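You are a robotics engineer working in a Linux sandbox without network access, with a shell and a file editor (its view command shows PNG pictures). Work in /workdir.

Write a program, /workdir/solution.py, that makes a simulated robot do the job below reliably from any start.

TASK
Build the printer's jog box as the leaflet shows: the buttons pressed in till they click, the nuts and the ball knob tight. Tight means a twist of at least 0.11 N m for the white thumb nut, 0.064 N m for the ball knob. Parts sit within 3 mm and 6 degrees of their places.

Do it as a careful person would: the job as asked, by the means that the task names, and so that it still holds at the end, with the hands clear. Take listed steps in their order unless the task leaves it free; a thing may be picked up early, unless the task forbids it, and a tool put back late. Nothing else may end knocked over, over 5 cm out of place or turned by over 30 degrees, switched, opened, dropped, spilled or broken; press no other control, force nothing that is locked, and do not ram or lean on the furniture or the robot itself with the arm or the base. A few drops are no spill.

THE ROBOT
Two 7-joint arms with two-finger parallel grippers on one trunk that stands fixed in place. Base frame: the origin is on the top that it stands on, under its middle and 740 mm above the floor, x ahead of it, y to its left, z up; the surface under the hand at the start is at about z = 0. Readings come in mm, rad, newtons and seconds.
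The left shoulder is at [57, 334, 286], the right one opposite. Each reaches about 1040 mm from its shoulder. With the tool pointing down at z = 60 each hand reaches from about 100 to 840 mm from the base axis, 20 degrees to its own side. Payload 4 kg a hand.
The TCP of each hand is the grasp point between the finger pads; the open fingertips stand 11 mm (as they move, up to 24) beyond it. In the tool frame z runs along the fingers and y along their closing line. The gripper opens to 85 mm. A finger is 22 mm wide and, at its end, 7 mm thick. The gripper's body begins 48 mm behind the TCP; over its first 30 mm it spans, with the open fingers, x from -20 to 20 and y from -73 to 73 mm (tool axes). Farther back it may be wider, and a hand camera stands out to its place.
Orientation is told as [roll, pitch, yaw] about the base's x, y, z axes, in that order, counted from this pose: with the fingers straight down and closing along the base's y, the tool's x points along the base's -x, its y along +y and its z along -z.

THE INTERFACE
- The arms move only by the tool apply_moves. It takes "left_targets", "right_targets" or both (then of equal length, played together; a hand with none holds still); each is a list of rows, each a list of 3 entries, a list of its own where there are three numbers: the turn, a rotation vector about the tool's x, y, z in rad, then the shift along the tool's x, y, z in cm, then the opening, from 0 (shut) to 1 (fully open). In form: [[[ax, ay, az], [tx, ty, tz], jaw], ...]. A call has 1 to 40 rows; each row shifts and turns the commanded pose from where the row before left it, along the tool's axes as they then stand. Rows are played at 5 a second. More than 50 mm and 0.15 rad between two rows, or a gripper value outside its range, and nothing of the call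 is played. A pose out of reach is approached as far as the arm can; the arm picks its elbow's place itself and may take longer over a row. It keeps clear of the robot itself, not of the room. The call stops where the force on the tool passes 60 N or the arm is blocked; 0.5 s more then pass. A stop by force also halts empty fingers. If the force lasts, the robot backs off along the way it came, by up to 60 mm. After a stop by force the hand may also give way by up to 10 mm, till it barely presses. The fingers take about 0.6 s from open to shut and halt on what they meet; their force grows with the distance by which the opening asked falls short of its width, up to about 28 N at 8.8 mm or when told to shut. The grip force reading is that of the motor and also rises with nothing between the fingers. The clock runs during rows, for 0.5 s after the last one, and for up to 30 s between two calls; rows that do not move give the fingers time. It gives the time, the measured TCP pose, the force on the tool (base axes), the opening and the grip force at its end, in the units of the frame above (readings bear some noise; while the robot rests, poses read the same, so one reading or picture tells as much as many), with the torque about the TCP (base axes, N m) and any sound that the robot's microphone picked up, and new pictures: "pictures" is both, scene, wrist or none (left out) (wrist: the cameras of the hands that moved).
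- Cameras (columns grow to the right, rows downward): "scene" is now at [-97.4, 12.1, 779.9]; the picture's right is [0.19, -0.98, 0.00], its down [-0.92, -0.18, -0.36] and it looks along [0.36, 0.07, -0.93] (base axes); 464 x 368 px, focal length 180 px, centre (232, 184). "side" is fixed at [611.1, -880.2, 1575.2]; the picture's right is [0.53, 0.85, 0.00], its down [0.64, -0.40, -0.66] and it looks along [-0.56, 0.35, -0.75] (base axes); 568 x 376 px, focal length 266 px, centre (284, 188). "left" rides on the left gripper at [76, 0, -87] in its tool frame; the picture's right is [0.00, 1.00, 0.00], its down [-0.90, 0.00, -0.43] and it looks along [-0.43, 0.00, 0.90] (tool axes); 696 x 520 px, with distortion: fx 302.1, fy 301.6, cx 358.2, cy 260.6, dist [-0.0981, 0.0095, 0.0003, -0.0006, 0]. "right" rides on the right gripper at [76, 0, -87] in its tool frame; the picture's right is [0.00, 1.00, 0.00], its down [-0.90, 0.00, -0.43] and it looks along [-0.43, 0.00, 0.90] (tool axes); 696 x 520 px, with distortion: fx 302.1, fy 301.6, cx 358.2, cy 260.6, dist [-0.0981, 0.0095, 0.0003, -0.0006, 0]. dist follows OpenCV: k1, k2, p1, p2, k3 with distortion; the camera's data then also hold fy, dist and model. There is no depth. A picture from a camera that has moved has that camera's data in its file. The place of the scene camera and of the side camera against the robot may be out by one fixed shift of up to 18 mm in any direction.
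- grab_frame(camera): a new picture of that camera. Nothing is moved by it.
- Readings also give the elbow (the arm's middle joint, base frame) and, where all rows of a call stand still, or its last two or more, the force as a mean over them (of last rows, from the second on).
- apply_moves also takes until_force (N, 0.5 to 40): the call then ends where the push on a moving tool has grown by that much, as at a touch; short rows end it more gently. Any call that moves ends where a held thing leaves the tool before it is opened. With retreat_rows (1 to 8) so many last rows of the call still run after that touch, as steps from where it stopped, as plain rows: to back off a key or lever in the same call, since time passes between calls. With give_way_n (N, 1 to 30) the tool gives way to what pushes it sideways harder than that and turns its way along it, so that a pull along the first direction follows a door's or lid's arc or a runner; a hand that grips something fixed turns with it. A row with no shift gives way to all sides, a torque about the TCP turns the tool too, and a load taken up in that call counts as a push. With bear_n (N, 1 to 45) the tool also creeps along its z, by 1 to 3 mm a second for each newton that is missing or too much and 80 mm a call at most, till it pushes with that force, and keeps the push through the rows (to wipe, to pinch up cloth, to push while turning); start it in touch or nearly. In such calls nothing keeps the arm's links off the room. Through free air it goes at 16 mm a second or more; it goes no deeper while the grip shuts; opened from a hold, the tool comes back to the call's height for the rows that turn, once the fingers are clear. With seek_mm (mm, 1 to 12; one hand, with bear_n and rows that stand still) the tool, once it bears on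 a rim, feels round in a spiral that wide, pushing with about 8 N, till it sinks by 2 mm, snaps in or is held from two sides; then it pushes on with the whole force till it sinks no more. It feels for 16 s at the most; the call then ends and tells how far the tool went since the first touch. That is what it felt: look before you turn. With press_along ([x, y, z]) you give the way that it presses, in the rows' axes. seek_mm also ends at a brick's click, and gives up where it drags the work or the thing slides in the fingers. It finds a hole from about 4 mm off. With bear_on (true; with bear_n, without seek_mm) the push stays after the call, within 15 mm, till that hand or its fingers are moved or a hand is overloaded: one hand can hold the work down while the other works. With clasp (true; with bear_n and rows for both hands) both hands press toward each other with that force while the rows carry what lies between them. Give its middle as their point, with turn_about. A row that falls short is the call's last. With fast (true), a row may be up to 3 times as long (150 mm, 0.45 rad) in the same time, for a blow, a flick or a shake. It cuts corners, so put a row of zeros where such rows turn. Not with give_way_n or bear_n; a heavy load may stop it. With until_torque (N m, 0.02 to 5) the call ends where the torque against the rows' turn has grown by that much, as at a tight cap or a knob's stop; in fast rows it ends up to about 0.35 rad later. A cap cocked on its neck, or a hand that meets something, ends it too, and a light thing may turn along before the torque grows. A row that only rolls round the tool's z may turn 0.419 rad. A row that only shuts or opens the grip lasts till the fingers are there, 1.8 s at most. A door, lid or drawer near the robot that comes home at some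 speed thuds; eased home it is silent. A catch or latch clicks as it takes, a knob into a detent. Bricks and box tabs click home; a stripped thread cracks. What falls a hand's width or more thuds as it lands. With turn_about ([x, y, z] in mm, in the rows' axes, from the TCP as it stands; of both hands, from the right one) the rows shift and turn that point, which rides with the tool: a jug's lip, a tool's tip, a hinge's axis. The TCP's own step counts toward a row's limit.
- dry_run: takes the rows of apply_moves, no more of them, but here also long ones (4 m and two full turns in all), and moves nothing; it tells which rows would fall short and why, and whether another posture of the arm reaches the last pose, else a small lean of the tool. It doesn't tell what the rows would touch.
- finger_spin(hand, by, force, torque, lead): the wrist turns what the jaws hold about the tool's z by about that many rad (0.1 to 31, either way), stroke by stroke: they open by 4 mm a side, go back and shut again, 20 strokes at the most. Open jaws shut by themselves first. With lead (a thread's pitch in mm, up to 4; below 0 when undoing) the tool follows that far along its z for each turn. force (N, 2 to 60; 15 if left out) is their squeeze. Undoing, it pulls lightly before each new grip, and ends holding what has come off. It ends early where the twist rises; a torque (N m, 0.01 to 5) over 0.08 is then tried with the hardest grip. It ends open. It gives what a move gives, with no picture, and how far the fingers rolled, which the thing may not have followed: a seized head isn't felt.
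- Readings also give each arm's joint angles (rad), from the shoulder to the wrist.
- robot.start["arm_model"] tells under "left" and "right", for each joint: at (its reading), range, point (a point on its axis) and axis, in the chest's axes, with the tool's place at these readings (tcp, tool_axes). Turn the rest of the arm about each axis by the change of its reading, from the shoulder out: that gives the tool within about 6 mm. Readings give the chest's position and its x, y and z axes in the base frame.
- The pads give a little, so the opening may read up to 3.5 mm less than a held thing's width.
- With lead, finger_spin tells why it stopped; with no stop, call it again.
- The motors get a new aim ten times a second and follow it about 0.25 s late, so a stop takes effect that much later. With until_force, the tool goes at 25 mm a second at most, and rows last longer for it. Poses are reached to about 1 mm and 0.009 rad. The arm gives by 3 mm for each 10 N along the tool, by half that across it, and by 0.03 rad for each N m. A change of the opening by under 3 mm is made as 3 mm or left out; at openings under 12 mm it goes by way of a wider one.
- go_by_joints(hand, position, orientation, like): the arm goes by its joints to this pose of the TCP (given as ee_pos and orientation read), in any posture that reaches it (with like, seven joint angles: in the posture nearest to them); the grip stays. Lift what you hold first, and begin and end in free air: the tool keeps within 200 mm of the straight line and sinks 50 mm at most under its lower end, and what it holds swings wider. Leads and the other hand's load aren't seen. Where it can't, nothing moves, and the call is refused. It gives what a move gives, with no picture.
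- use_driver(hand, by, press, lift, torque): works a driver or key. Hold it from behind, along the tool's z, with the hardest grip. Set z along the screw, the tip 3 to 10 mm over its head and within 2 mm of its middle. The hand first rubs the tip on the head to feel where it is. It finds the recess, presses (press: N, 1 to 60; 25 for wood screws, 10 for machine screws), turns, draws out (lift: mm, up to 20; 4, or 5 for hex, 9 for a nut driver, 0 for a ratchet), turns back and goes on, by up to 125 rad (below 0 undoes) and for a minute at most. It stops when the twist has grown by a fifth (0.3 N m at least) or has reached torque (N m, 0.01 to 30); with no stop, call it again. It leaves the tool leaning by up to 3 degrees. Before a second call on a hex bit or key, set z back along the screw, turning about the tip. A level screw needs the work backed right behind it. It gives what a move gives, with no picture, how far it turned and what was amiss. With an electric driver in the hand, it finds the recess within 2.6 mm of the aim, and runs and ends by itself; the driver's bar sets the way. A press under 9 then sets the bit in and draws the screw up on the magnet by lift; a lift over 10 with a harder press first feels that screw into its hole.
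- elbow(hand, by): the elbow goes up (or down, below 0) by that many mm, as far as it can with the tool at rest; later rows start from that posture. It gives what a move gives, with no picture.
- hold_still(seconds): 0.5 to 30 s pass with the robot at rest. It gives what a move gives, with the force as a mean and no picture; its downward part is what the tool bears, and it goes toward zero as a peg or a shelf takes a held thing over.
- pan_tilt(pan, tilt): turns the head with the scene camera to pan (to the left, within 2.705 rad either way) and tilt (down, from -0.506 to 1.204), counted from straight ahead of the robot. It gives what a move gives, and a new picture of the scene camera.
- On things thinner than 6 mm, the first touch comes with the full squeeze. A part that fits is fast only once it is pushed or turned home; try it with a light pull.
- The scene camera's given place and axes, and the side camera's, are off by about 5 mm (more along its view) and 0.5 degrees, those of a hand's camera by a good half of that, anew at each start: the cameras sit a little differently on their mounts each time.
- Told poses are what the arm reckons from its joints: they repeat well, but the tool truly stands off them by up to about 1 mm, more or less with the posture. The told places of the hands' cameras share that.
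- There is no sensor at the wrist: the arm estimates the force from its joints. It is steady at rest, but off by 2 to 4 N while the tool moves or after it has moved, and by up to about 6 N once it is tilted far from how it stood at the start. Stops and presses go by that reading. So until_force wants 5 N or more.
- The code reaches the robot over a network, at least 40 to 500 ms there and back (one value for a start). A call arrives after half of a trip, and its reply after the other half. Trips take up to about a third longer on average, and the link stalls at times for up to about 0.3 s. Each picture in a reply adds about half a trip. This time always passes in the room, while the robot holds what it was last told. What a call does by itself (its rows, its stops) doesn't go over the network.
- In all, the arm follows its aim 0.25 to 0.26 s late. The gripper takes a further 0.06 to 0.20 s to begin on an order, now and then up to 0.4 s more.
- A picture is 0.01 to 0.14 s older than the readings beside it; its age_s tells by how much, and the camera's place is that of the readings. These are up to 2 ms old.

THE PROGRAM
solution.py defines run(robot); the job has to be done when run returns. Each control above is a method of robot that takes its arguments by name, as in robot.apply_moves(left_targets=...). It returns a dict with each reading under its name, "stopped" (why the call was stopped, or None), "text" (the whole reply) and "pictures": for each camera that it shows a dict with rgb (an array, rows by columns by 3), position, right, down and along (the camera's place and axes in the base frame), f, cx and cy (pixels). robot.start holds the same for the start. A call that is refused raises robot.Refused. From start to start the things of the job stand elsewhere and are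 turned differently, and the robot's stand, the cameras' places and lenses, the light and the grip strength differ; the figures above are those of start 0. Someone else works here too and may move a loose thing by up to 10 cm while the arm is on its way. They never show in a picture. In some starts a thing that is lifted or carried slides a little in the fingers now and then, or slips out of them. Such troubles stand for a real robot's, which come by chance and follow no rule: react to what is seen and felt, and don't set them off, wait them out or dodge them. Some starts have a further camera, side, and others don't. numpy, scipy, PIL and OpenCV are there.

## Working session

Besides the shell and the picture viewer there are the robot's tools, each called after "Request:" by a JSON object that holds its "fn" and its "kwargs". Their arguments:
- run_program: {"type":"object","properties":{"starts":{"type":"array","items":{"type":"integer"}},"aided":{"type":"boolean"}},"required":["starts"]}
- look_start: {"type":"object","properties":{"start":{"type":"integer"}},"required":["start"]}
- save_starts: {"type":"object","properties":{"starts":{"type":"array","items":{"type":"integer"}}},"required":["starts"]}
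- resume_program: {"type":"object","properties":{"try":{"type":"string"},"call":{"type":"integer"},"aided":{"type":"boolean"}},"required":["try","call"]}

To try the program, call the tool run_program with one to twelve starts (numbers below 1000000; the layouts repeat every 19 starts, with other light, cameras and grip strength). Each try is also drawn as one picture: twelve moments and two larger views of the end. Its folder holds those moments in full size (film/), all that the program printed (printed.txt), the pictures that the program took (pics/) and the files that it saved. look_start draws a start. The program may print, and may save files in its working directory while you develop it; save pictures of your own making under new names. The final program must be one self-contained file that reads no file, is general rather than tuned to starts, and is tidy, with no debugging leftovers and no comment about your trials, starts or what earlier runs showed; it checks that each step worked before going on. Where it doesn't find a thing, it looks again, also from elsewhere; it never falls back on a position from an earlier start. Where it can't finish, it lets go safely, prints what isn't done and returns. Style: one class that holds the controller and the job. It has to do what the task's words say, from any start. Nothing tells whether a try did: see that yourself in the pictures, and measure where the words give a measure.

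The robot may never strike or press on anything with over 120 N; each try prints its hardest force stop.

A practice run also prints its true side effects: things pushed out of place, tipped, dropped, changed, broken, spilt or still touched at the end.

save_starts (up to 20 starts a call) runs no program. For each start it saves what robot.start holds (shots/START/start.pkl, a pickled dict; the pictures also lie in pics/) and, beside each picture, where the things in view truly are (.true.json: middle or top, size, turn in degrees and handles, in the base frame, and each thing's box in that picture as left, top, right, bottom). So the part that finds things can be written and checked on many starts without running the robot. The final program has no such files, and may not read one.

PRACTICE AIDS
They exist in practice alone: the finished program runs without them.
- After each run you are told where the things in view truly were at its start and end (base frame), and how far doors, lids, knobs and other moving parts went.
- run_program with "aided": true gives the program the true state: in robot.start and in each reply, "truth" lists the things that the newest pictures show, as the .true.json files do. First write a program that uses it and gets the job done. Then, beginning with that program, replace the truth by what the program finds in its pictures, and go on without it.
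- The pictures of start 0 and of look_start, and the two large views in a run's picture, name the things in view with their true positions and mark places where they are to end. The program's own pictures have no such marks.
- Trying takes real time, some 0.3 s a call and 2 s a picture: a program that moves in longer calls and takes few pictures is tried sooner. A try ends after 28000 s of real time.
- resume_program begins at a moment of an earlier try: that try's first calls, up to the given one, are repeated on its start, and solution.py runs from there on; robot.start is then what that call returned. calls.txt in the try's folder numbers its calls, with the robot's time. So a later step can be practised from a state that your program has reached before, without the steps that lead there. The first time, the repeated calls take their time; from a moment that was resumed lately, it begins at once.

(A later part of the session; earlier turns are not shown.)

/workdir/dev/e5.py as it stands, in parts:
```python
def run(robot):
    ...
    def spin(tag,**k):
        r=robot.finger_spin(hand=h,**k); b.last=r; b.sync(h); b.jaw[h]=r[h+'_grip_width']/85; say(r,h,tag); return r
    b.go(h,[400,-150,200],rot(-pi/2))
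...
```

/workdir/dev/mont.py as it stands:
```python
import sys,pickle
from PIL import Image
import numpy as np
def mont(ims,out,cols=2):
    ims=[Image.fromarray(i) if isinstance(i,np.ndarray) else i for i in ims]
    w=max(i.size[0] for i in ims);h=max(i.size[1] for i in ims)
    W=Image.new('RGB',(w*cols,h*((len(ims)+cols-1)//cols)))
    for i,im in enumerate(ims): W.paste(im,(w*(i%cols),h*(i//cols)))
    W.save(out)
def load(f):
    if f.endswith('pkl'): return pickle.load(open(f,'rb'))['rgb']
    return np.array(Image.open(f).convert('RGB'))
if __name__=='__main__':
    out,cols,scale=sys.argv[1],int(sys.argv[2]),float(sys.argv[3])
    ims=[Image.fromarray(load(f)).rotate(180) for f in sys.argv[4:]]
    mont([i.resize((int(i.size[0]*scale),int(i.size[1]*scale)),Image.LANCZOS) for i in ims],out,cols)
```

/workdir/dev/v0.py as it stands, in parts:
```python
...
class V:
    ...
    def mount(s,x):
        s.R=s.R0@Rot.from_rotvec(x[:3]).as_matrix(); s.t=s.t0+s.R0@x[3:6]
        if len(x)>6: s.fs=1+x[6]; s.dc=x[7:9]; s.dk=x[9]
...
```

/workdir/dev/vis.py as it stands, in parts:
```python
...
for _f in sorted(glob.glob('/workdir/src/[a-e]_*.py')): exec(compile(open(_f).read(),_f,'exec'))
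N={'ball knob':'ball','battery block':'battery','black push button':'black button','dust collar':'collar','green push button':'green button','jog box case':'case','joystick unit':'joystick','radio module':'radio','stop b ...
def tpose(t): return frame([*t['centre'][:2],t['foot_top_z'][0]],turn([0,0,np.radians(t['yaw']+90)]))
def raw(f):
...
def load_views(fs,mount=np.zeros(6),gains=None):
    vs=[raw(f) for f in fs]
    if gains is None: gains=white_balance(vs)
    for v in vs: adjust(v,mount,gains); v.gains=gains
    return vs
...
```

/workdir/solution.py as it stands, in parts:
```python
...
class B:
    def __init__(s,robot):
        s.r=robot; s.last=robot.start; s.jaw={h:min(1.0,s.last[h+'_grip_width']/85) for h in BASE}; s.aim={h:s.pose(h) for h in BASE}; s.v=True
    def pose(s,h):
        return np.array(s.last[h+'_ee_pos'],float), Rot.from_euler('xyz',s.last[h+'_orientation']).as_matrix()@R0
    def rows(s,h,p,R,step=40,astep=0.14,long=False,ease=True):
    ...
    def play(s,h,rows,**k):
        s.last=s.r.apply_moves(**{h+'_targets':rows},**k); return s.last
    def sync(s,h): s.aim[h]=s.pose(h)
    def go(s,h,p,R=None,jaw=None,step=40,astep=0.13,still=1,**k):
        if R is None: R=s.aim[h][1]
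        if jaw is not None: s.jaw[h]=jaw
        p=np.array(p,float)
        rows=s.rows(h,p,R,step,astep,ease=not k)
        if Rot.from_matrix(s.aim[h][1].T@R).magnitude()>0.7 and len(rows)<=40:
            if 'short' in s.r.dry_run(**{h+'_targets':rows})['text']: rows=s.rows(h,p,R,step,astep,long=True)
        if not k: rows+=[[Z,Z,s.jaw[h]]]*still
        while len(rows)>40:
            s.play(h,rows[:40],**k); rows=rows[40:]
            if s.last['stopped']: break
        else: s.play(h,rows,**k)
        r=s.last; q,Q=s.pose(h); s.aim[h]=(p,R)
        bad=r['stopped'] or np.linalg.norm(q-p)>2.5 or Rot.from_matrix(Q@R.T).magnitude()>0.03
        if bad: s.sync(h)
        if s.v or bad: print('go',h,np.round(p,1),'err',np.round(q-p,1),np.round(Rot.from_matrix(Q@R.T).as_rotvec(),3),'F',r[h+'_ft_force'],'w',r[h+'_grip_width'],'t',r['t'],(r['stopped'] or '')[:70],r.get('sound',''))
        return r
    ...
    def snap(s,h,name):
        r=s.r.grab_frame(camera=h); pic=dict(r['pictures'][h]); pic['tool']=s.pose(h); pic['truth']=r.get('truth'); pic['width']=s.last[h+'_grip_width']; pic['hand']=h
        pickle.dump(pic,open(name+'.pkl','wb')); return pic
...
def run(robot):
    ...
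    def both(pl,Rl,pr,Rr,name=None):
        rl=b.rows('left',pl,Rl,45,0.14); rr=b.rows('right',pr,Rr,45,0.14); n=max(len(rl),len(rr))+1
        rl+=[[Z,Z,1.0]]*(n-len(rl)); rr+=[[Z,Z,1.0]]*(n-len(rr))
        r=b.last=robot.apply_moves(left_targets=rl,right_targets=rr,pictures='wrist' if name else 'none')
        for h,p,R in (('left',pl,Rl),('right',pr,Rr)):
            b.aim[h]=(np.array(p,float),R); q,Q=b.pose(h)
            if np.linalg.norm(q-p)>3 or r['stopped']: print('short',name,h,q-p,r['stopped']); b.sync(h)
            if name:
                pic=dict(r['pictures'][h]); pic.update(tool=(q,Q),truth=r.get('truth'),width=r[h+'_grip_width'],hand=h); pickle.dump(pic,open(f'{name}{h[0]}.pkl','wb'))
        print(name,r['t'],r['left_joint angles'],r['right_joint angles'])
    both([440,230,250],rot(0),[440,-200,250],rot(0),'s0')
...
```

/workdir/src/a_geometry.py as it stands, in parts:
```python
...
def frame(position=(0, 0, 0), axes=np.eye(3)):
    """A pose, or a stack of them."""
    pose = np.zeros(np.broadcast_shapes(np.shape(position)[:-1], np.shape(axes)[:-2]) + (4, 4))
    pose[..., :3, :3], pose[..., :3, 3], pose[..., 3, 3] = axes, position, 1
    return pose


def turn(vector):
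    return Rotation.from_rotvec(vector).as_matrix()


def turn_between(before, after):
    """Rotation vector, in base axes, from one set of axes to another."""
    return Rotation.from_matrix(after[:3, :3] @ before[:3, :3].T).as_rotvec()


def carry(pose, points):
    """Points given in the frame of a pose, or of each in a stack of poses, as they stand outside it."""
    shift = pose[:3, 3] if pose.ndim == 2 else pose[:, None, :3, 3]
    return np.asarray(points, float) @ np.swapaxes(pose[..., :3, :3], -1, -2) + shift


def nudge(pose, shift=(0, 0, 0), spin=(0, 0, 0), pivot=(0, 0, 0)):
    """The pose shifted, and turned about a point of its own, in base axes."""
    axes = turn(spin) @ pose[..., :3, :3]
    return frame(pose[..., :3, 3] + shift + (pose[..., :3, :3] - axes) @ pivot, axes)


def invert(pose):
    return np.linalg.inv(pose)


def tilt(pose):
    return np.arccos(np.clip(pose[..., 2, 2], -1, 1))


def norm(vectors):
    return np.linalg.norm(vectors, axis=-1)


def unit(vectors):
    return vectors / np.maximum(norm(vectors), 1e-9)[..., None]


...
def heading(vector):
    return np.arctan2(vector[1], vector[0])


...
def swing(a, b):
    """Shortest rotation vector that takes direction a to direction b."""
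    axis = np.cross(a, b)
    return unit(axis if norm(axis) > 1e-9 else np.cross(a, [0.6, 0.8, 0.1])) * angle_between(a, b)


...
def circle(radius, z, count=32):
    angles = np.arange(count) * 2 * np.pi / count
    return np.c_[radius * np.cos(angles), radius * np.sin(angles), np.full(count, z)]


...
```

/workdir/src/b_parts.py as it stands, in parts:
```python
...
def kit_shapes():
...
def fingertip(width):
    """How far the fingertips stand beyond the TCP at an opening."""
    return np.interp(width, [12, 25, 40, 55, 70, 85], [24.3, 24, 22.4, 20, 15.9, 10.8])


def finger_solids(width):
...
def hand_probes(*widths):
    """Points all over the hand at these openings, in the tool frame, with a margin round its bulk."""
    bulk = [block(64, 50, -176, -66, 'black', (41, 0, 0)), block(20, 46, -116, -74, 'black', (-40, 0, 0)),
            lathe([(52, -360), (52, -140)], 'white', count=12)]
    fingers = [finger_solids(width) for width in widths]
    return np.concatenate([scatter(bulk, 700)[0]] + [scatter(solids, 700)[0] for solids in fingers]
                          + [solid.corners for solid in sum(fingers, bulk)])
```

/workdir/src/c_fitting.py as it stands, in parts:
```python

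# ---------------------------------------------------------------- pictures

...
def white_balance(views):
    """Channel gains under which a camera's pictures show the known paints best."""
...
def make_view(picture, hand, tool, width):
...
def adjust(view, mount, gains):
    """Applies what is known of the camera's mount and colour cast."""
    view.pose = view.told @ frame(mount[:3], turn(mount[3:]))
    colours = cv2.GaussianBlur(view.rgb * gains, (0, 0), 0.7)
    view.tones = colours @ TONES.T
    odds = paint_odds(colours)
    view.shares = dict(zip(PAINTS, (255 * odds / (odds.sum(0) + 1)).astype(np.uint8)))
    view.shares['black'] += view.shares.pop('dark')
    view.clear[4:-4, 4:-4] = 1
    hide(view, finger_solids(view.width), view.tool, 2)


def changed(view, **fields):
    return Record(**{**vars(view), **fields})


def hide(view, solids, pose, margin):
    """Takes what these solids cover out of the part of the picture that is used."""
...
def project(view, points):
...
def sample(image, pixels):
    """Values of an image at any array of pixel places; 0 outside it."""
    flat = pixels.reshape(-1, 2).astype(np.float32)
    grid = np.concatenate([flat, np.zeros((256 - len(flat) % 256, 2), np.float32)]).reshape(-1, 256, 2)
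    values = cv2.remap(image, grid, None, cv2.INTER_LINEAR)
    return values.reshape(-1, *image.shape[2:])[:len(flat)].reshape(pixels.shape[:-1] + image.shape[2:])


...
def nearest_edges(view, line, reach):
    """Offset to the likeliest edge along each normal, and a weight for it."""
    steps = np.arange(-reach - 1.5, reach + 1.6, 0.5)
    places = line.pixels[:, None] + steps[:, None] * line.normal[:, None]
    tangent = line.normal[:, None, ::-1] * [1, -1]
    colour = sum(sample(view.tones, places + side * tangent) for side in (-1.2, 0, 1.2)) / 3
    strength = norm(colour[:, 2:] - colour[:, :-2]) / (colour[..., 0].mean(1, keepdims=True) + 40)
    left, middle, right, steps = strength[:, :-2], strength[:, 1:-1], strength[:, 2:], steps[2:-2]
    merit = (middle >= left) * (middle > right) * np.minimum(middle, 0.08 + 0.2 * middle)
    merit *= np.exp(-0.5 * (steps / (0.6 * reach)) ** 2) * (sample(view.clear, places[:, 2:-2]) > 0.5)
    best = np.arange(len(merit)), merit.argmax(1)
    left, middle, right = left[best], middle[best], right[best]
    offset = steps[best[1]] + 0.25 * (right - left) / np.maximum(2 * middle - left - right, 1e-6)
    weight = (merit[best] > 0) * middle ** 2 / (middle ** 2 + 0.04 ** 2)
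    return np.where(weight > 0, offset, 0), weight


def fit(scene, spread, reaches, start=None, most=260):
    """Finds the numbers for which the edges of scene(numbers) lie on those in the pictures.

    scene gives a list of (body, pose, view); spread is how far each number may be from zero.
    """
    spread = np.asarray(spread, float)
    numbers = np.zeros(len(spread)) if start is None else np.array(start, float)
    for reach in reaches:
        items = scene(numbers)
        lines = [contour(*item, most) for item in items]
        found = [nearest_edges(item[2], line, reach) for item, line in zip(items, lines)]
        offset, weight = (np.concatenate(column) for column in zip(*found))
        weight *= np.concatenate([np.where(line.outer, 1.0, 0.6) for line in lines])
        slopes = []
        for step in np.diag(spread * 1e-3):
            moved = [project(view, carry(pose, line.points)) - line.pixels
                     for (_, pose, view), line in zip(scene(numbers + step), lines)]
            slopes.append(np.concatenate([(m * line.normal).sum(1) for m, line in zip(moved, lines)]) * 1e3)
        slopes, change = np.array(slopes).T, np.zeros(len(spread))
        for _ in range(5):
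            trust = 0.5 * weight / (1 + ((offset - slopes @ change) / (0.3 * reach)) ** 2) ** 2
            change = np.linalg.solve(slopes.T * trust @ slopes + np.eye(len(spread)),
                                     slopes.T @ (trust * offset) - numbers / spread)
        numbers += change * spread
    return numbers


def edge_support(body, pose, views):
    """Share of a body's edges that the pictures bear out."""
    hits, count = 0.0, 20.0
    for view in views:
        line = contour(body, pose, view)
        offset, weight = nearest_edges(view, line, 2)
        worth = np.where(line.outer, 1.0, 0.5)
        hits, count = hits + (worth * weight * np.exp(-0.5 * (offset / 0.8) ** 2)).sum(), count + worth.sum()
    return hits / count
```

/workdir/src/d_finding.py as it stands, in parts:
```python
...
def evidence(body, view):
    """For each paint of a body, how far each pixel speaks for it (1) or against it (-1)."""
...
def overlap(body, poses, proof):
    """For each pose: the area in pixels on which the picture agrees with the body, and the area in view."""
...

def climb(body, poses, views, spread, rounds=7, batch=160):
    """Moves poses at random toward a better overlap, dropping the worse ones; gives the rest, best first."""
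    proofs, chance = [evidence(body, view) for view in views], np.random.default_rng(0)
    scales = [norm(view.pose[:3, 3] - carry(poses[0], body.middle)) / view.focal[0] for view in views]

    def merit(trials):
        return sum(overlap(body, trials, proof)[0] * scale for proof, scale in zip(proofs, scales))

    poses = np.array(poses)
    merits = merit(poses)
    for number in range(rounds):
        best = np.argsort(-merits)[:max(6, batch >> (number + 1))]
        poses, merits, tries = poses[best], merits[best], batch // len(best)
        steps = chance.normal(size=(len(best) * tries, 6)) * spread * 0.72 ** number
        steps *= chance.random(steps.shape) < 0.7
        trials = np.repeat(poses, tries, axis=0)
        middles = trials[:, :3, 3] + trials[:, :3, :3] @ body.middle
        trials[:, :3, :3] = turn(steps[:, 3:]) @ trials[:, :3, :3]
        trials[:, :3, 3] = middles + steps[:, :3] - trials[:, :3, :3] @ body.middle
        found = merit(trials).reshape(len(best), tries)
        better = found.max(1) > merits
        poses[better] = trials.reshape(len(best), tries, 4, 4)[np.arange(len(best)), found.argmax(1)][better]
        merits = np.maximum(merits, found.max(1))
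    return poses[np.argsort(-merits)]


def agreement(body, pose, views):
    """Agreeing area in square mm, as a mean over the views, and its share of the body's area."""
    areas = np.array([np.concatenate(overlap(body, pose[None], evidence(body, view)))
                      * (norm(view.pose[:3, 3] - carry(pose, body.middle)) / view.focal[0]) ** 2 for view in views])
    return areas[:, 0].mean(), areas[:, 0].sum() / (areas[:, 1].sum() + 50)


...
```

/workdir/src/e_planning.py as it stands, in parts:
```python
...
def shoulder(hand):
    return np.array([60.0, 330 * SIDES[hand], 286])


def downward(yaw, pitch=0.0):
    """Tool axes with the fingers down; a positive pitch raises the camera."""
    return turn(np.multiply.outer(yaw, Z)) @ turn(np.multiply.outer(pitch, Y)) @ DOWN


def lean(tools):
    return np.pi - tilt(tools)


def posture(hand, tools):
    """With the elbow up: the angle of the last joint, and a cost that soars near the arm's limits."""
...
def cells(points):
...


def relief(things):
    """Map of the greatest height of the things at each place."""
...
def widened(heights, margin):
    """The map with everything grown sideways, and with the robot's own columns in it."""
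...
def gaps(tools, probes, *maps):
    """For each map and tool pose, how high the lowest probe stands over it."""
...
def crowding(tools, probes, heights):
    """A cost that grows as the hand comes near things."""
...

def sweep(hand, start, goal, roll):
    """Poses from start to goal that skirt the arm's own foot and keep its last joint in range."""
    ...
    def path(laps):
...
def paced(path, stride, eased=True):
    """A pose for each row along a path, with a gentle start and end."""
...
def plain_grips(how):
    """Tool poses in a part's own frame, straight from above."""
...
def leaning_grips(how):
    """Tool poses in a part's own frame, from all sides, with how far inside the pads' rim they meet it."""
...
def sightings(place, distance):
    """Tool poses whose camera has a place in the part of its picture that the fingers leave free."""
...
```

```bash
cd /workdir; python - <<'E'
p='src/c_fitting.py'; s=open(p).read()
s=s.replace('''def edge_support(body, pose, views):''','''def refine(body, pose, views, spread, reaches=(4, 3, 2, 2)):
    """The pose fitted to the edges in the views; spread tells how far it may shift and turn."""
    def moved(numbers):
        return nudge(pose, numbers[:3], numbers[3:], body.middle)

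    return moved(fit(lambda numbers: [(body, moved(numbers), view) for view in views], spread, reaches))


def edge_support(body, pose, views):''')
s=s.replace("    spread = np.asarray(spread, float)\n","    spread = np.maximum(spread, 1e-5)\n")
s=s.replace('''    view.pose = view.told @ frame(mount[:3], turn(mount[3:]))
''','''    view.pose = view.told @ offset(mount)
''')
s=s.replace("offset, weight = (np.concatenate(column)","miss, weight = (np.concatenate(column)").replace("((offset - slopes @ change)","((miss - slopes @ change)").replace("(trust * offset)","(trust * miss)")
s=s.replace("    offset = steps[best[1]]","    miss = steps[best[1]]").replace("np.where(weight > 0, offset, 0)","np.where(weight > 0, miss, 0)").replace("offset, weight = nearest_edges(view, line, 2)","miss, weight = nearest_edges(view, line, 2)").replace("(offset / 0.8)","(miss / 0.8)")
open(p,'w').write(s)
p='src/a_geometry.py'; s=open(p).read()
s=s.replace('''def turn_between(''','''def offset(numbers):
    """The pose for a shift and a rotation vector."""
    return frame(numbers[:3], turn(numbers[3:6]))


def turn_between(''')
open(p,'w').write(s)
p='src/d_finding.py'; s=open(p).read()
s=s.replace('''        trials = np.repeat(poses, tries, axis=0)
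        middles = trials[:, :3, 3] + trials[:, :3, :3] @ body.middle
        trials[:, :3, :3] = turn(steps[:, 3:]) @ trials[:, :3, :3]
        trials[:, :3, 3] = middles + steps[:, :3] - trials[:, :3, :3] @ body.middle
''','''        trials = nudge(np.repeat(poses, tries, axis=0), steps[:, :3], steps[:, 3:], body.middle)
''')
s=s.replace('''"""Moves poses at random toward a better overlap, dropping the worse ones; gives the rest, best first."""''','''"""Moves poses at random toward a better overlap, dropping the worse ones; gives the best."""''')
s=s.replace("    return poses[np.argsort(-merits)]\n","    return poses[merits.argmax()]\n")
s=s.replace("def climb(body, poses, views, spread, rounds=7, batch=160):","def climb(body, poses, views, spread, rounds, batch):")
s=s[:s.index('def agreement')]+'''def likeness(body, pose, views):
    """How well both the paints and the edges in the views bear a pose out, from 0 to 1."""
    agreed, shown = sum(np.concatenate(overlap(body, pose[None], evidence(body, view))) for view in views)
    return max(agreed, 0) / (shown + 100) * edge_support(body, pose, views)


def blobs(views, paint, radius, heights):
    """Places on a map of heights where the views show a patch of a paint with about this radius, best first."""
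    step = 3.0
    grid = np.stack(np.meshgrid(np.arange(-60, 720, step), np.arange(-660, 660, step), [0], indexing='ij'), -1)[:, :, 0]
    grid[..., 2] = heights[cells(grid)]
    total, count = 0, 0.3
    for view in views:
        pixels = project(view, grid)
        seen = sample(view.clear, pixels)
        share = sample(view.shares[paint], pixels) * seen / 255
        inner, outer, inner_seen, outer_seen = (cv2.GaussianBlur(image, (0, 0), size * radius / step)
                                                for image in (share, seen) for size in (0.55, 1.7))
        weight = np.maximum(2 * inner_seen - 1, 0) * unit(view.pose[:3, 3] - grid)[..., 2] ** 2
        total = total + weight * (inner / (inner_seen + 1e-3) - 1.5 * outer / (outer_seen + 1e-3))
        count = count + weight
    response = (total / count).astype(np.float32)
    peaks = (response >= cv2.dilate(response, np.ones((9, 9)))) & (response > 0.04)
    return grid[peaks][np.argsort(-response[peaks])], -np.sort(-response[peaks])


def views_of(place, views, most=4):
    """The nearest views that show a place and what is round it."""
    ring = place + 15 * np.array([X, Y, -X, -Y])
    showing = [view for view in views if sample(view.clear, project(view, ring)).min() > 0.5]
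    return sorted(showing, key=lambda view: norm(view.pose[:3, 3] - place))[:most]


def resting(body, axes, places):
    """Poses in which a body, turned so, rests with its middle over these places."""
    lowest = (axes @ body.corners.T)[..., 2, :].min(-1)
    return frame(places - (axes @ body.middle) * [1, 1, 0] - np.multiply.outer(lowest, Z), axes)


def find_flat(body, views, height, xs, ys, yaws=(0,)):
    """Pose of a large thing that stands level at a known height."""
    guesses = [frame((x, y, height), turn(yaw * Z)) for x in xs for y in ys for yaw in yaws]
    pose = climb(body, guesses, views, [15, 15, 0, 0, 0, 0.1], rounds=8, batch=96)
    return refine(body, pose, views, [8, 8, 0, 0, 0, 0.04], (10, 6, 4, 3))


def recognise(body, place, tilts, views):
    """Pose of a small part near a place on the ground, tipped by about one of these angles."""
    axes = np.array([turn(yaw * Z) @ turn(angle * Y) for yaw in np.arange(12) * np.pi / 6 for angle in tilts])
    pose = climb(body, resting(body, axes, place), views, [5, 5, 3, 0.2, 0.2, 0.2], rounds=7, batch=64)
    return refine(body, pose, views, [2, 2, 2, 0.1, 0.1, 0.1])


def study(body, place, ground, views):
    """Pose and likeness of a small part in close views; it is taken for upright unless they speak against it."""
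    poses = [recognise(body, place, tilts, views) for tilts in ((0, 0.5), (np.pi / 2,), (np.pi,))]
    poses.append(refine(body, poses[1] @ nudge(frame(), spin=np.pi * Y, pivot=body.middle), views, [2, 2, 2, 0.1, 0.1, 0.1]))
    upright = nudge(poses[0], spin=swing(poses[0][:3, 2], Z), pivot=body.middle)
    upright[2, 3] = ground[cells(upright[:3, 3] + circle(5, 0, 8))].max()
    poses.append(refine(body, upright, views, [2, 2, 0, 0, 0, 0.1]))
    scores = np.array([likeness(body, pose, views) for pose in poses]) * [1, 1, 0.85, 1, 1.15]
    return poses[scores.argmax()], scores.max()
'''
open(p,'w').write(s)
E
cat > src/f_job.py <<'E'


# ---------------------------------------------------------------- the job

# Where the left hand looks at the table from: x, y, yaw, pitch. The right hand mirrors it.
STATIONS = ([(440, 210, 0.5, 0), (260, 170, 1.57, -0.1), (300, 280, 3.1, -0.1), (340, 370, 4.4, -0.2)],
            [(300, 520, 4.6, 0), (450, 400, 2.0, 0), (450, 120, 1.2, 0), (330, 20, 3.1, -0.1), (200, 100, 3.3, -0.2)])
YAWS = np.arange(12) * np.pi / 6


class JogBoxBuilder:
    """Drives one arm at a time, keeps track of what stands where, and goes through the leaflet's steps.

    A thing is a record of kind, body and pose. A held part also has a grip, the tool's pose in its
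    frame, and a fitted one a seat, its pose in the case's frame. Setbacks are raised as RuntimeError.
    """

    def __init__(self, robot):
        self.robot, self.readings = robot, robot.start
        self.shapes = kit_shapes()
        self.hand, self.held = 'right', None
        self.opening = dict.fromkeys(SIDES, OPEN)
        self.mounts, self.gains = dict.fromkeys(SIDES, np.zeros(6)), {}
        self.board = self.leaflet = self.case = None
        self.loose, self.fitted, self.blanks = [], [], []

    # ------------------------------------------------------------ readings and plain moves

    def tool(self):
        axes = Rotation.from_euler('xyz', self.readings[self.hand + '_orientation']).as_matrix()
        return frame(self.readings[self.hand + '_ee_pos'], axes @ DOWN)

    def width(self):
        return self.readings[self.hand + '_grip_width']

    def call(self, control, **arguments):
        try:
            return getattr(self.robot, control)(**arguments)
        except self.robot.Refused as refusal:
            raise RuntimeError(f'{control} was refused: {refusal}') from refusal

    def targets(self, poses):
        steps = invert(np.array([self.tool()] + poses[:-1])) @ poses
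        return [[turn_between(frame(), step).tolist(), (step[:3, 3] / 10).tolist(), self.opening[self.hand] / OPEN]
                for step in steps]

    def play(self, poses, **options):
        """Plays a row for each pose. Only a call with options is meant to be stopped."""
        rows = self.targets(poses)
        for first in range(0, len(rows), 40):
            self.readings = self.call('apply_moves', **{self.hand + '_targets': rows[first:first + 40]}, **options)
            if self.held and (self.width() < KINDS[self.held.kind].width - 6 or 'left the tool' in self.readings['text']):
                self.held.pose = self.held_pose()
                self.held = None
                raise RuntimeError('the part slipped out of the fingers')
            if self.readings['stopped']:
                break
        if not options and (self.readings['stopped'] or norm((self.tool() - poses[-1])[:3, 3]) > 12):
            raise RuntimeError(self.readings['stopped'] or 'the arm fell short')

    def move(self, goal, stride=20, **options):
        self.play(paced([self.tool(), goal], stride, eased=not options), **options)

    def back_off(self, distance):
        self.move(self.tool() @ frame(-distance * Z))

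    def settle(self, goal, points=np.zeros((1, 3))):
        """Corrects the tool till these points of its frame stand where the goal has them."""
        self.move(goal)
        for _ in range(5):
            tool = self.tool()
            miss = carry(goal, points) - carry(tool, points)
            if norm(miss * [1, 1, 0.4]).max() < 0.35:
                break
            spin = turn_between(tool, goal) * (len(points) > 1)
            self.play([nudge(tool, 0.7 * miss.mean(0), 0.7 * spin, points.mean(0))])

    def lower(self, depth, force=6, stride=1.2):
        """Goes straight down till it meets something; gives how far it got."""
        start = self.tool()
        self.move(nudge(start, -depth * Z), stride, until_force=force)
        return (start - self.tool())[2, 3]

    def set_opening(self, opening):
        self.opening[self.hand] = min(opening, OPEN)
        self.play([self.tool()])

    # ------------------------------------------------------------ getting about

    def things(self, but=None):
        everything = [self.board, self.leaflet, self.case] + self.loose + self.fitted
        return [thing for thing in everything if thing and thing is not but and thing is not self.held]

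    def held_pose(self):
        return self.tool() @ invert(self.held.grip)

    def effort(self, hand, tools):
        """Cost of taking a hand to each of these poses."""
        roll, strain = posture(hand, tools)
        rolled = abs(roll - self.readings[hand + '_joint angles'][6])
        distance = norm(tools[:, :3, 3] - self.readings[hand + '_ee_pos'])
        return strain + 0.35 * rolled + distance / 400 + lean(tools) ** 2 + (hand != self.hand)

    def use(self, hand):
        if hand != self.hand:
            self.park()
            self.hand = hand

    def park(self):
        self.opening[self.hand] = OPEN
        self.travel_to_best(frame((330, 560 * SIDES[self.hand], 260), downward(YAWS)))

    def travel(self, goal, beyond=()):
        """Goes to a pose over all that is in the way; tells whether the arm can, and can go on beyond it."""
        start = self.tool()
        probes = hand_probes(self.width(), max(self.opening[self.hand], self.width()) if self.held else OPEN)
        if self.held:
            probes = np.r_[probes, carry(invert(self.held.grip), self.held.body.skin.spots)]
        across = sweep(self.hand, start, goal, self.readings[self.hand + '_joint angles'][6])
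        lift = 15 - gaps(across, probes, widened(np.maximum(relief(self.things()), 45), 20))[0]
        level = (across[:, 2, 3] + lift)[lift > 0].max(initial=0)
        across[:, 2, 3] = np.maximum(across[:, 2, 3], level)
        legs = [([start, across[0]], 20), (across, 30 if self.held else 42), ([across[-1], goal], 20)]
        poses = sum((paced(path, stride) for path, stride in legs), [])
        trial = poses[::-(len(poses) // 36 + 1)][::-1] + list(beyond)
        if level > 400 or 'short' in self.call('dry_run', **{self.hand + '_targets': self.targets(trial)})['text']:
            return False
        self.play(poses)
        return True

    def travel_to_best(self, goals, costs=0, beyond=None):
        """Goes to the cheapest of these poses that the arm can reach, if need be by way of free air; gives its index."""
        costs = costs + self.effort(self.hand, goals)
        for _ in range(2):
            for index in np.argsort(costs)[:min(10, np.isfinite(costs).sum())]:
                if self.travel(goals[index], [] if beyond is None else [beyond[index]]):
                    return index
            self.travel(frame((380, 250 * SIDES[self.hand], 260), downward(np.pi)))
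        raise RuntimeError('there is no way for the arm')

    # ------------------------------------------------------------ looking

    def look(self):
        view = make_view(self.call('grab_frame', camera=self.hand)['pictures'][self.hand], self.hand, self.tool(), self.width())
        if self.hand in self.gains:
            adjust(view, self.mounts[self.hand], self.gains[self.hand])
        return view

    def unblocked(self, views, but=None):
        """The views with the other known things as blockers, and without the leaflet's drawings."""
        blockers = [(thing.body, thing.pose) for thing in self.things(but) if thing is not self.board]
        views = [changed(view, blockers=blockers, clear=view.clear.copy()) for view in views]
        for view in views:
            hide(view, self.leaflet.body.solids, self.leaflet.pose, 0)
        return views

    def look_round(self, thing, count=2):
        """Close views of a thing from different sides."""
        place = carry(thing.pose, thing.body.middle)
        tools = sightings(place, 160 + thing.body.radius)
        eyes = carry(tools, [EYE])[:, 0]
        rays = place + np.linspace(0.2, 1, 20)[:, None] * (eyes - place)[:, None]
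        hidden = (rays[..., 2] < widened(relief(self.things(but=thing)), 14)[cells(rays)]).any(1)
        tight = gaps(tools, hand_probes(OPEN), widened(relief(self.things()), 20))[0] < 15
        costs = np.where(tight, np.inf, norm(eyes - place) / 30 + 8 * hidden)
        self.use(min(SIDES, key=lambda hand: (costs + self.effort(hand, tools)).min() + norm(place - shoulder(hand)) / 150))
        self.opening[self.hand], views = OPEN, []
        for _ in range(count):
            index = self.travel_to_best(tools, costs)
            views.append(self.look())
            costs = costs + 8 * np.maximum(1 - norm(unit(eyes - place) - unit(eyes[index] - place)), 0)
        return views

    def survey(self, stations):
        """Views of the whole table, from both hands."""
        views = []
        for hand in sorted(SIDES, key=lambda hand: hand != self.hand):
            self.use(hand)
            side, self.opening[hand] = SIDES[hand], OPEN
            for x, y, yaw, pitch in stations:
                if self.travel(frame((x, side * y, 250), downward(side * yaw, pitch))):
                    views.append(self.look())
        return views

    def thing(self, kind, pose):
        return Record(kind=kind, body=self.shapes[kind], pose=pose)

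    def take_stock(self):
        """Finds everything, and the true mounts of the cameras."""
        self.use('left')
        views = self.survey(STATIONS[0])
        for hand in SIDES:
            self.gains[hand] = white_balance([view for view in views if view.hand == hand])
        for view in views:
            adjust(view, self.mounts[view.hand], self.gains[view.hand])
        self.leaflet = self.thing('leaflet', find_flat(self.shapes['leaflet'], views, 0, range(420, 620, 40), range(-300, 350, 50)))
        self.find_case(views)
        panel = self.find_panel(views)
        for hand in ('right', 'left'):
            self.calibrate(hand)
        for view in views:
            view.pose = view.told @ offset(self.mounts[view.hand])
        bare = self.unblocked(views)
        for view, thing in itertools.product(bare, (self.case, panel)):
            hide(view, thing.body.solids, thing.pose, 2)
        x, y, _ = self.case.pose[:3, 3]
        self.board = self.thing('board', find_flat(self.shapes['board'], bare, 0, x + np.arange(-80, 81, 40), y + np.arange(-80, 81, 40)))
        self.list_parts(views)

    def find_case(self, views):
        closed = [part for part in self.fitted if part.kind == 'panel']
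        body, height = (closed[0].body, BOARD_TOP + CASE_RIM) if closed else (self.shapes['case'], BOARD_TOP)
        pose = find_flat(body, self.unblocked(views, but=self.case) if not closed else views, height, range(180, 500, 40), range(-300, 320, 40))
        self.case = self.thing('case', pose)
        self.set_case(pose)

    def set_case(self, pose):
        self.case.pose = frame((*pose[:2, 3], BOARD_TOP), turn(heading(pose[:3, 0]) * Z))
        for part in self.fitted:
            part.pose = self.case.pose @ part.seat

    def find_panel(self, views):
        body = self.shapes['panel']
        poses = [find_flat(body, views, height, range(120, 600, 40), range(-400, 560, 40)) for height in (REST_TOP, 5)]
        panel = self.thing('panel', max(poses, key=lambda pose: likeness(body, pose, views)))
        self.loose = [part for part in self.loose if part.kind != 'panel'] + [panel]
        return panel

    def calibrate(self, hand):
        """Turns the camera round over the case, and finds the mount for which all those views agree."""
        self.use(hand)
        place, views = self.case.pose[:3, 3], []
        rolls = np.array([-2.1, -0.7, 0.7, 2.1]) * (-1 if self.readings[hand + '_joint angles'][6] > 0 else 1)
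        for roll, height in zip(rolls, (170, 120, 120, 170)):
            yaw = np.pi + heading(place - shoulder(hand)) - SIDES[hand] * roll
            if self.travel(frame(place + height * Z, downward(yaw))):
                views.append(self.look())

        def scene(numbers):
            pose = nudge(self.case.pose, numbers[6:9] * [1, 1, 0], numbers[8] * Z)
            return [(self.case.body, pose, changed(view, pose=view.told @ offset(numbers))) for view in views]

        numbers = fit(scene, [3, 3, 3, 0.005, 0.005, 0.005, 4, 4, 0.03], (14, 10, 7, 5, 3, 2, 2), most=600)
        items = scene(numbers)
        if len(views) < 3 or edge_support(self.case.body, items[0][1], [view for _, _, view in items]) < 0.25:
            raise RuntimeError('the case was not made out')
        self.mounts[hand] = numbers[:6]
        self.set_case(items[0][1])

    def ground(self):
        """Map of the surfaces that a small part can rest on."""
        large = [thing for thing in self.things() if thing.kind in ('board', 'case', 'panel')]
        return cv2.morphologyEx(relief(large), cv2.MORPH_OPEN, np.ones((9, 9), np.uint8))

    def list_parts(self, views):
        """Makes the list of small parts that are still to be fitted anew from these views."""
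        wanted = [kind for kind, _, _ in STEPS[len(self.fitted):] if kind != 'panel']
        self.loose = [part for part in self.loose if part.kind == 'panel']
        ground, views, found = self.ground(), self.unblocked(views), []
        for kind in sorted(set(wanted)):
            how, body = KINDS[kind], self.shapes[kind]
            places, strengths = blobs(views, how.paint, how.radius, ground + min(body.middle[2] + 3, 25))
            for place, strength in zip(places[:10], strengths):
                showing = views_of(place, views)
                if showing:
                    pose = recognise(body, [*place[:2], ground[cells(place)]], (0, 0.3, np.pi / 2), showing)
                    doubts = sum(norm((blank - place)[:2]) < 25 for blank in self.blanks)
                    score = likeness(body, pose, showing) * min(strength / 0.25, 1) / 2 ** doubts
                    found.append((score * (3 if kind == 'joystick' and score > 0.15 else 1), kind, pose))
        for score, kind, pose in sorted(found, key=lambda entry: -entry[0]):
            if score > 0.04 and kind in wanted and not self.taken(carry(pose, self.shapes[kind].middle)):
                wanted.remove(kind)
                self.loose.append(self.thing(kind, pose))

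    def taken(self, place, but=None):
        """Whether a known part stands at a place."""
        covered = any(part.kind == 'panel' for part in self.fitted)
        return any(norm((carry(part.pose, part.body.middle) - place) * [1, 1, 0.5]) < KINDS[part.kind].radius + 6
                   for part in self.loose + self.fitted
                   if part is not but and part.kind != 'panel' and not (covered and part.kind in ('radio', 'battery')))

    def examine(self, part):
        """Looks at a loose part closely and puts its kind and pose right; tells whether it is there."""
        if part.kind == 'panel':
            part.views = self.unblocked(self.look_round(part), but=part)
            part.pose = refine(part.body, part.pose, part.views, [4, 4, 2, 0.02, 0.02, 0.03], (10, 6, 4, 3, 2))
            return likeness(part.body, part.pose, part.views) > 0.25
        for count in (2, 3):
            views = self.unblocked(self.look_round(part, count), but=part)
            how, ground, expected = KINDS[part.kind], self.ground(), carry(part.pose, part.body.middle)
            places, strengths = blobs(views, how.paint, how.radius, ground + min(part.body.middle[2] + 3, 25))
            places = [expected] + [place for place in places[strengths > 0.12] if 15 < norm((place - expected)[:2]) < 140]
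            rivals = {kind for kind, _, _ in STEPS[len(self.fitted):] if KINDS[kind].paint == how.paint} | {part.kind}
            best = 0.2, None, None
            for place in [place for place in places if not self.taken(place, but=part)][:4]:
                for kind in sorted(rivals):
                    pose, score = study(self.shapes[kind], [*place[:2], ground[cells(place)]], ground, views)
                    if score > best[0] and not self.taken(carry(pose, self.shapes[kind].middle), but=part):
                        best = score, kind, pose
                if best[0] > 0.35:
                    break
            if best[1]:
                vars(part).update(vars(self.thing(*best[1:])), views=views)
                if best[0] > 0.3 and norm(carry(part.pose, part.body.middle) - expected) < 20:
                    return True
        return bool(best[1])

    def locate(self, kind):
        """A loose part of this kind, freshly looked at."""
        for search in range(4):
            alike = [part for part in self.loose if KINDS[part.kind].paint == KINDS[kind].paint]
            for part in sorted(alike, key=lambda part: (part.kind != kind, norm((part.pose - self.tool())[:3, 3]))):
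                if not self.examine(part):
                    self.loose = [other for other in self.loose if other is not part]
                    self.blanks.append(part.pose[:3, 3])
                elif part.kind == kind:
                    return part
            if search < 3:
                (self.find_panel if kind == 'panel' else self.list_parts)(self.survey(STATIONS[search % 2]))
        raise RuntimeError('the part is nowhere to be seen')

    # ------------------------------------------------------------ picking up and putting down

    def pick(self, part, grips, costs, rests):
        """Takes a part by the cheapest grip with which it can be set down in one of the rests(); tells if there is one."""
        how, heights, tools = KINDS[part.kind], relief(self.things(but=part)), part.pose @ grips
        options = []
        for spare in (14, 7):
            room = costs + crowding(tools, hand_probes(how.width, how.width + spare), heights) + 14 / spare
            options += [(cost, hand, index, spare) for hand in SIDES
                        for index, cost in enumerate(room + self.effort(hand, tools)) if np.isfinite(cost)]
        probes, trials = hand_probes(how.width + 7), 0
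        for _, hand, index, spare in sorted(options)[:80]:
            ends = rests @ grips[index]
            ends = ends[(posture(hand, ends)[1] < 3) & (lean(ends) < 1.1)]
            if trials == 12 or not len(ends) or np.isinf(crowding(ends, probes, heights)).all():
                continue
            self.use(hand)
            trials, self.opening[hand] = trials + 1, how.width + spare
            rise = ((carry(invert(tools[index]) @ part.pose, part.body.corners)) @ -Z).max() + fingertip(how.width)
            if self.travel(tools[index] @ frame(-min(rise + 10, 50) * Z), beyond=[tools[index]]):
                self.grasp(part, grips[index])
                return True
        return False

    def grasp(self, part, grip):
        """From just over a part: makes sure that it is still there, goes down and closes on it."""
        how, views = KINDS[part.kind], self.unblocked([self.look()], but=part)
        spread = [2, 2, 0, 0, 0, 0.05] if tilt(part.pose) < 1e-3 else [2, 2, 2, 0.05, 0.05, 0.05]
        part.pose = refine(part.body, part.pose, part.views + 2 * views, spread)
        if likeness(part.body, part.pose, views) < 0.12:
            raise RuntimeError('the part is no longer there')
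        goal = part.pose @ grip
        self.settle(goal @ frame(-8 * Z), np.array([fingertip(how.width) * Z]))
        self.move(goal, 3, until_force=8)
        if norm((self.tool() - goal)[:3, 3]) > 3:
            raise RuntimeError('the fingers met something on the way')
        self.set_opening(0)
        if not -4.5 < self.width() - how.width < 2.5:
            raise RuntimeError('the fingers did not close on the part')
        slip = (invert(goal) @ self.tool())[:3, 3] * [1, 0, 1]
        self.held, part.grip = part, grip @ frame(slip)
        self.move(nudge(self.tool(), 15 * Z), 8)

    def rests(self, part, axes=np.eye(3)):
        """Poses in which a part can be set down on the board, within easy reach, and a cost for each."""
        if part.kind == 'panel':
            return self.board.pose[None] @ frame((67, 250, REST_TOP)), np.zeros(1)
        spots = carry(self.board.pose, list(itertools.product(range(-110, 111, 22), range(-330, 331, 22), [BOARD_TOP])))
        free = (widened(relief(self.things(but=part)), 0) < BOARD_TOP + 1).astype(np.uint8)
        room = CELL * cv2.distanceTransform(free, cv2.DIST_L2, 3)[cells(spots)]
        handy = np.any([abs(norm((spots - shoulder(hand))[:, :2]) - 460) < 170 for hand in SIDES], 0)
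        costs = np.where(handy & (room > 38), np.maximum(65 - room, 0) / 10 + norm(spots - part.pose[:3, 3]) / 200, np.inf)
        best = np.argsort(costs)[:min(40, np.isfinite(costs).sum())]
        poses = resting(part.body, turn(np.outer(YAWS, Z)) @ axes, spots[best, None])
        return poses.reshape(-1, 4, 4), np.repeat(costs[best], len(YAWS))

    def stand_up(self, part):
        """Sets a part that leans, lies or is hard to reach upright on the board; an upturned one is first laid on its side."""
        how = KINDS[part.kind]
        if not how.length:
            part.pose = frame(part.pose[:3, 3], turn(heading(part.pose[:3, 2]) * Z) @ turn(tilt(part.pose) * Y))
        grips, hold = leaning_grips(how)
        for angle in (0, np.pi / 2, -np.pi / 2) if tilt(part.pose) > 1.9 else (0,):
            ends = resting(part.body, turn(angle * Y), np.zeros(3)) @ grips
            leans = [(lean(tools), tools[:, 2, 0] > 0) for tools in (part.pose @ grips, ends)]
            usable = np.all([amount < np.where(camera_up, 1.1, 0.8) for amount, camera_up in leans], 0)
            usable[usable] = carry(ends[usable], finger_solids(how.width)[3].corners)[..., 2].min(1) > 0.7
            costs = 0.5 * np.maximum(8 - hold, 0) + 2 * lean(ends) ** 2 + 6 * abs((part.pose @ grips)[:, 2, 1])
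            if usable.any() and self.pick(part, grips[usable], costs[usable], self.rests(part, turn(angle * Y))[0]):
                return self.put_down(turn(angle * Y))
        raise RuntimeError('there is no way to take hold of the part')

    def put_down(self, axes=np.eye(3)):
        part = self.held
        poses, costs = self.rests(part, axes)
        tools = poses @ part.grip
        costs = costs + crowding(tools, hand_probes(self.width() + 7), relief(self.things()))
        index = self.travel_to_best(nudge(tools, 14 * Z), costs, beyond=tools)
        self.lower(self.tool()[2, 3] - tools[index, 2, 3] + 4, stride=2)
        self.release()
        self.back_off(45)

    def release(self):
        part, part.pose, self.held = self.held, self.held_pose(), None
        self.set_opening(self.width() + 8)

    def let_go(self):
        """After a setback: sets down what the hand holds, and draws the open hand back."""
        try:
            if self.held:
                return self.put_down()
        except RuntimeError:
            if self.held:
                self.lower(self.tool()[2, 3], stride=4)
                self.release()
        self.set_opening(self.width() + 10)
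        self.back_off(40)

    # ------------------------------------------------------------ fitting

    def seats(self, kind, x, y):
        """The poses in the case's frame in which a part is home, and the lowest to which the fingers can bring it."""
        how = KINDS[kind]
        spins = how.spins if kind != 'panel' else np.zeros(1)
        ledge = how.entry if how.entry in (RIB_TOP, PANEL_TOP) else 0
        return frame((x, y, how.home), turn(np.outer(spins, Z))), max(how.home, ledge - how.tips)

    def fetch(self, kind, x, y):
        """Gets a part of this kind into a hand, upright and held from above."""
        how, (seats, lowest) = KINDS[kind], self.seats(kind, x, y)
        for _ in range(4):
            part = self.locate(kind)
            grips, rests = plain_grips(how), nudge(self.case.pose @ seats, (lowest + 2 - how.home) * Z)
            if (kind == 'panel' or tilt(part.pose) < 1e-3) and self.pick(part, grips, 0, rests):
                return part
            self.stand_up(part)
        raise RuntimeError('the part does not stay upright')

    def landmarks(self):
        """What shows where the case stands, as bodies with their poses in its frame."""
        return [(part.body, part.seat) for part in self.fitted if part.kind == 'panel'] or [(self.case.body, frame())]

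    def sight_case(self, slack=1.5):
        """Finds the case, and the held part, in one new picture; gives the case's pose as this arm has it."""
        view, part = self.look(), self.held
        shaft = [other for other in self.fitted if other.kind == 'joystick' and len(self.fitted) > len(STEPS) - 3]
        view.blockers = [(other.body, other.pose) for other in self.fitted + self.loose if other is not part]
        spread = [slack, slack, 1, 0.003, 0.003, slack / 150, 0.6, 0.6]
        if part:
            view.blockers.append((part.body, self.held_pose()))
            spread += [1.5, 0.5, 0.1, 0.004, 0.02, 0.01 * bool(KINDS[part.kind].length)]

        def scene(numbers):
            case = self.case.pose @ offset(numbers)
            items = [(body, case @ seat, view) for body, seat in self.landmarks()]
            items += [(other.body, case @ frame((*numbers[6:8], 0)) @ other.seat, view) for other in shaft]
            if part:
                items.append((part.body, view.tool @ nudge(invert(part.grip), numbers[8:11], numbers[11:], part.body.middle), view))
            return items

        numbers = fit(scene, spread, (10, 7, 5, 3, 2, 2), most=400)
        items = scene(numbers)
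        if edge_support(items[0][0], items[0][1], [view]) < 0.2:
            raise RuntimeError('the case is not where it was')
        if part:
            part.grip = invert(items[-1][1]) @ view.tool
        case = self.case.pose @ offset(numbers)
        self.set_case(case)
        return nudge(self.case.pose, (case - self.case.pose)[2, 3] * Z + case[:3, :3] @ [*numbers[6:8], 0])

    def insert(self, part, x, y):
        """Brings the held part over its seat and into it, as far as the fingers can, and lets go unless it is to be screwed."""
        how, (seats, lowest) = KINDS[part.kind], self.seats(part.kind, x, y)
        clear = KINDS['ball'].entry if part.kind in ('panel', 'collar') else how.entry
        tools = nudge(self.case.pose @ seats, (lowest + 2 - how.home) * Z) @ part.grip
        costs = crowding(tools, hand_probes(how.width + 8), relief(self.things()))
        aside = -28 * self.case.pose[:3, 0] * (part.kind == 'panel')
        seat = seats[self.travel_to_best(nudge(tools, (clear + 9 - lowest) * Z + aside), costs, beyond=tools)]
        feet = [(*stud, 0) for stud in STUDS] if part.kind == 'panel' else [(0, 0, 0)]

        def over(height):
            return nudge(case @ seat, (height - how.home) * Z) @ part.grip

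        def height():
            return (invert(case) @ self.held_pose())[2, 3]

        case = self.sight_case()
        if part.kind == 'panel':
            self.move(over(clear + 8))
        for attempt in range(3):
            self.settle(over(how.entry + 3), carry(invert(part.grip), feet))
            self.lower(height() - (how.entry - 2 if how.torque else lowest) + 3, stride=max(1.2, (how.entry - lowest) / 8))
            if height() > (how.entry + lowest) / 2 and not how.torque and attempt == 2:
                self.play([self.tool()] * 2, bear_n=10, seek_mm=4)
            if height() < (how.entry + lowest) / 2 and not how.torque:
                break
            part.grip = frame((height() - how.entry + 0.6 * bool(how.torque)) * Z) @ part.grip
            case = self.sight_case(slack=0.7)
            if how.torque and norm((self.held_pose() - case @ seat)[:2, 3]) < 0.9:
                break
            self.move(nudge(self.tool(), 3 * Z))
        else:
            raise RuntimeError('the part does not go in')
        self.loose = [other for other in self.loose if other is not part]
        self.fitted.append(part)
        part.seat = seat
        self.release() if not how.torque else setattr(self, 'held', None)
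        self.set_case(self.case.pose)

    def screw(self, part):
        """With the fingers round a nut or the ball: turns it till it is tight."""
        how, turned = KINDS[part.kind], 0.0
        for _ in range(7):
            self.readings = self.call('finger_spin', hand=self.hand, by=31, force=15, torque=how.torque, lead=1)
            self.opening[self.hand] = self.width()
            if 'torque asked for' in self.readings['text']:
                return
            turned += abs(self.readings['fingers rolled'])
            height = max(how.entry - 1 - turned / (2 * np.pi), how.home) + how.tips + fingertip(how.width)
            axes = downward(heading(-self.tool()[:3, 0]))
            self.settle(frame(carry(self.sight_case(), (*part.seat[:2, 3], height)), axes), np.array([20 * Z]))
        raise RuntimeError('it does not get tight')

    def press(self, part):
        """Presses on a fitted part with the fingertips; gives how far it stands proud of its seat, and whether it clicked."""
        how = KINDS[part.kind]
        opening = 15 if part.kind == 'collar' else 0
        spot = carry(part.pose, (-8 * (part.kind == 'panel'), 25 * (part.kind == 'panel'), how.top + fingertip(opening)))
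        self.move(nudge(self.tool(), max(spot[2] + 16 - self.tool()[2, 3], 0) * Z))
        self.opening[self.hand] = opening
        goal = frame(spot + 16 * Z, downward(heading(-self.tool()[:3, 0])))
        self.set_opening(opening)
        self.move(goal)
        self.lower(self.tool()[2, 3] - spot[2] + 3 + 0.4 * how.force, how.force, stride=2)
        proud, clicked = self.tool()[2, 3] - spot[2], 'heard' in self.readings['text']
        self.move(nudge(self.tool(), 25 * Z))
        return proud, clicked

    def fasten(self, part):
        """Screws or presses a part home, and checks by touch that it is."""
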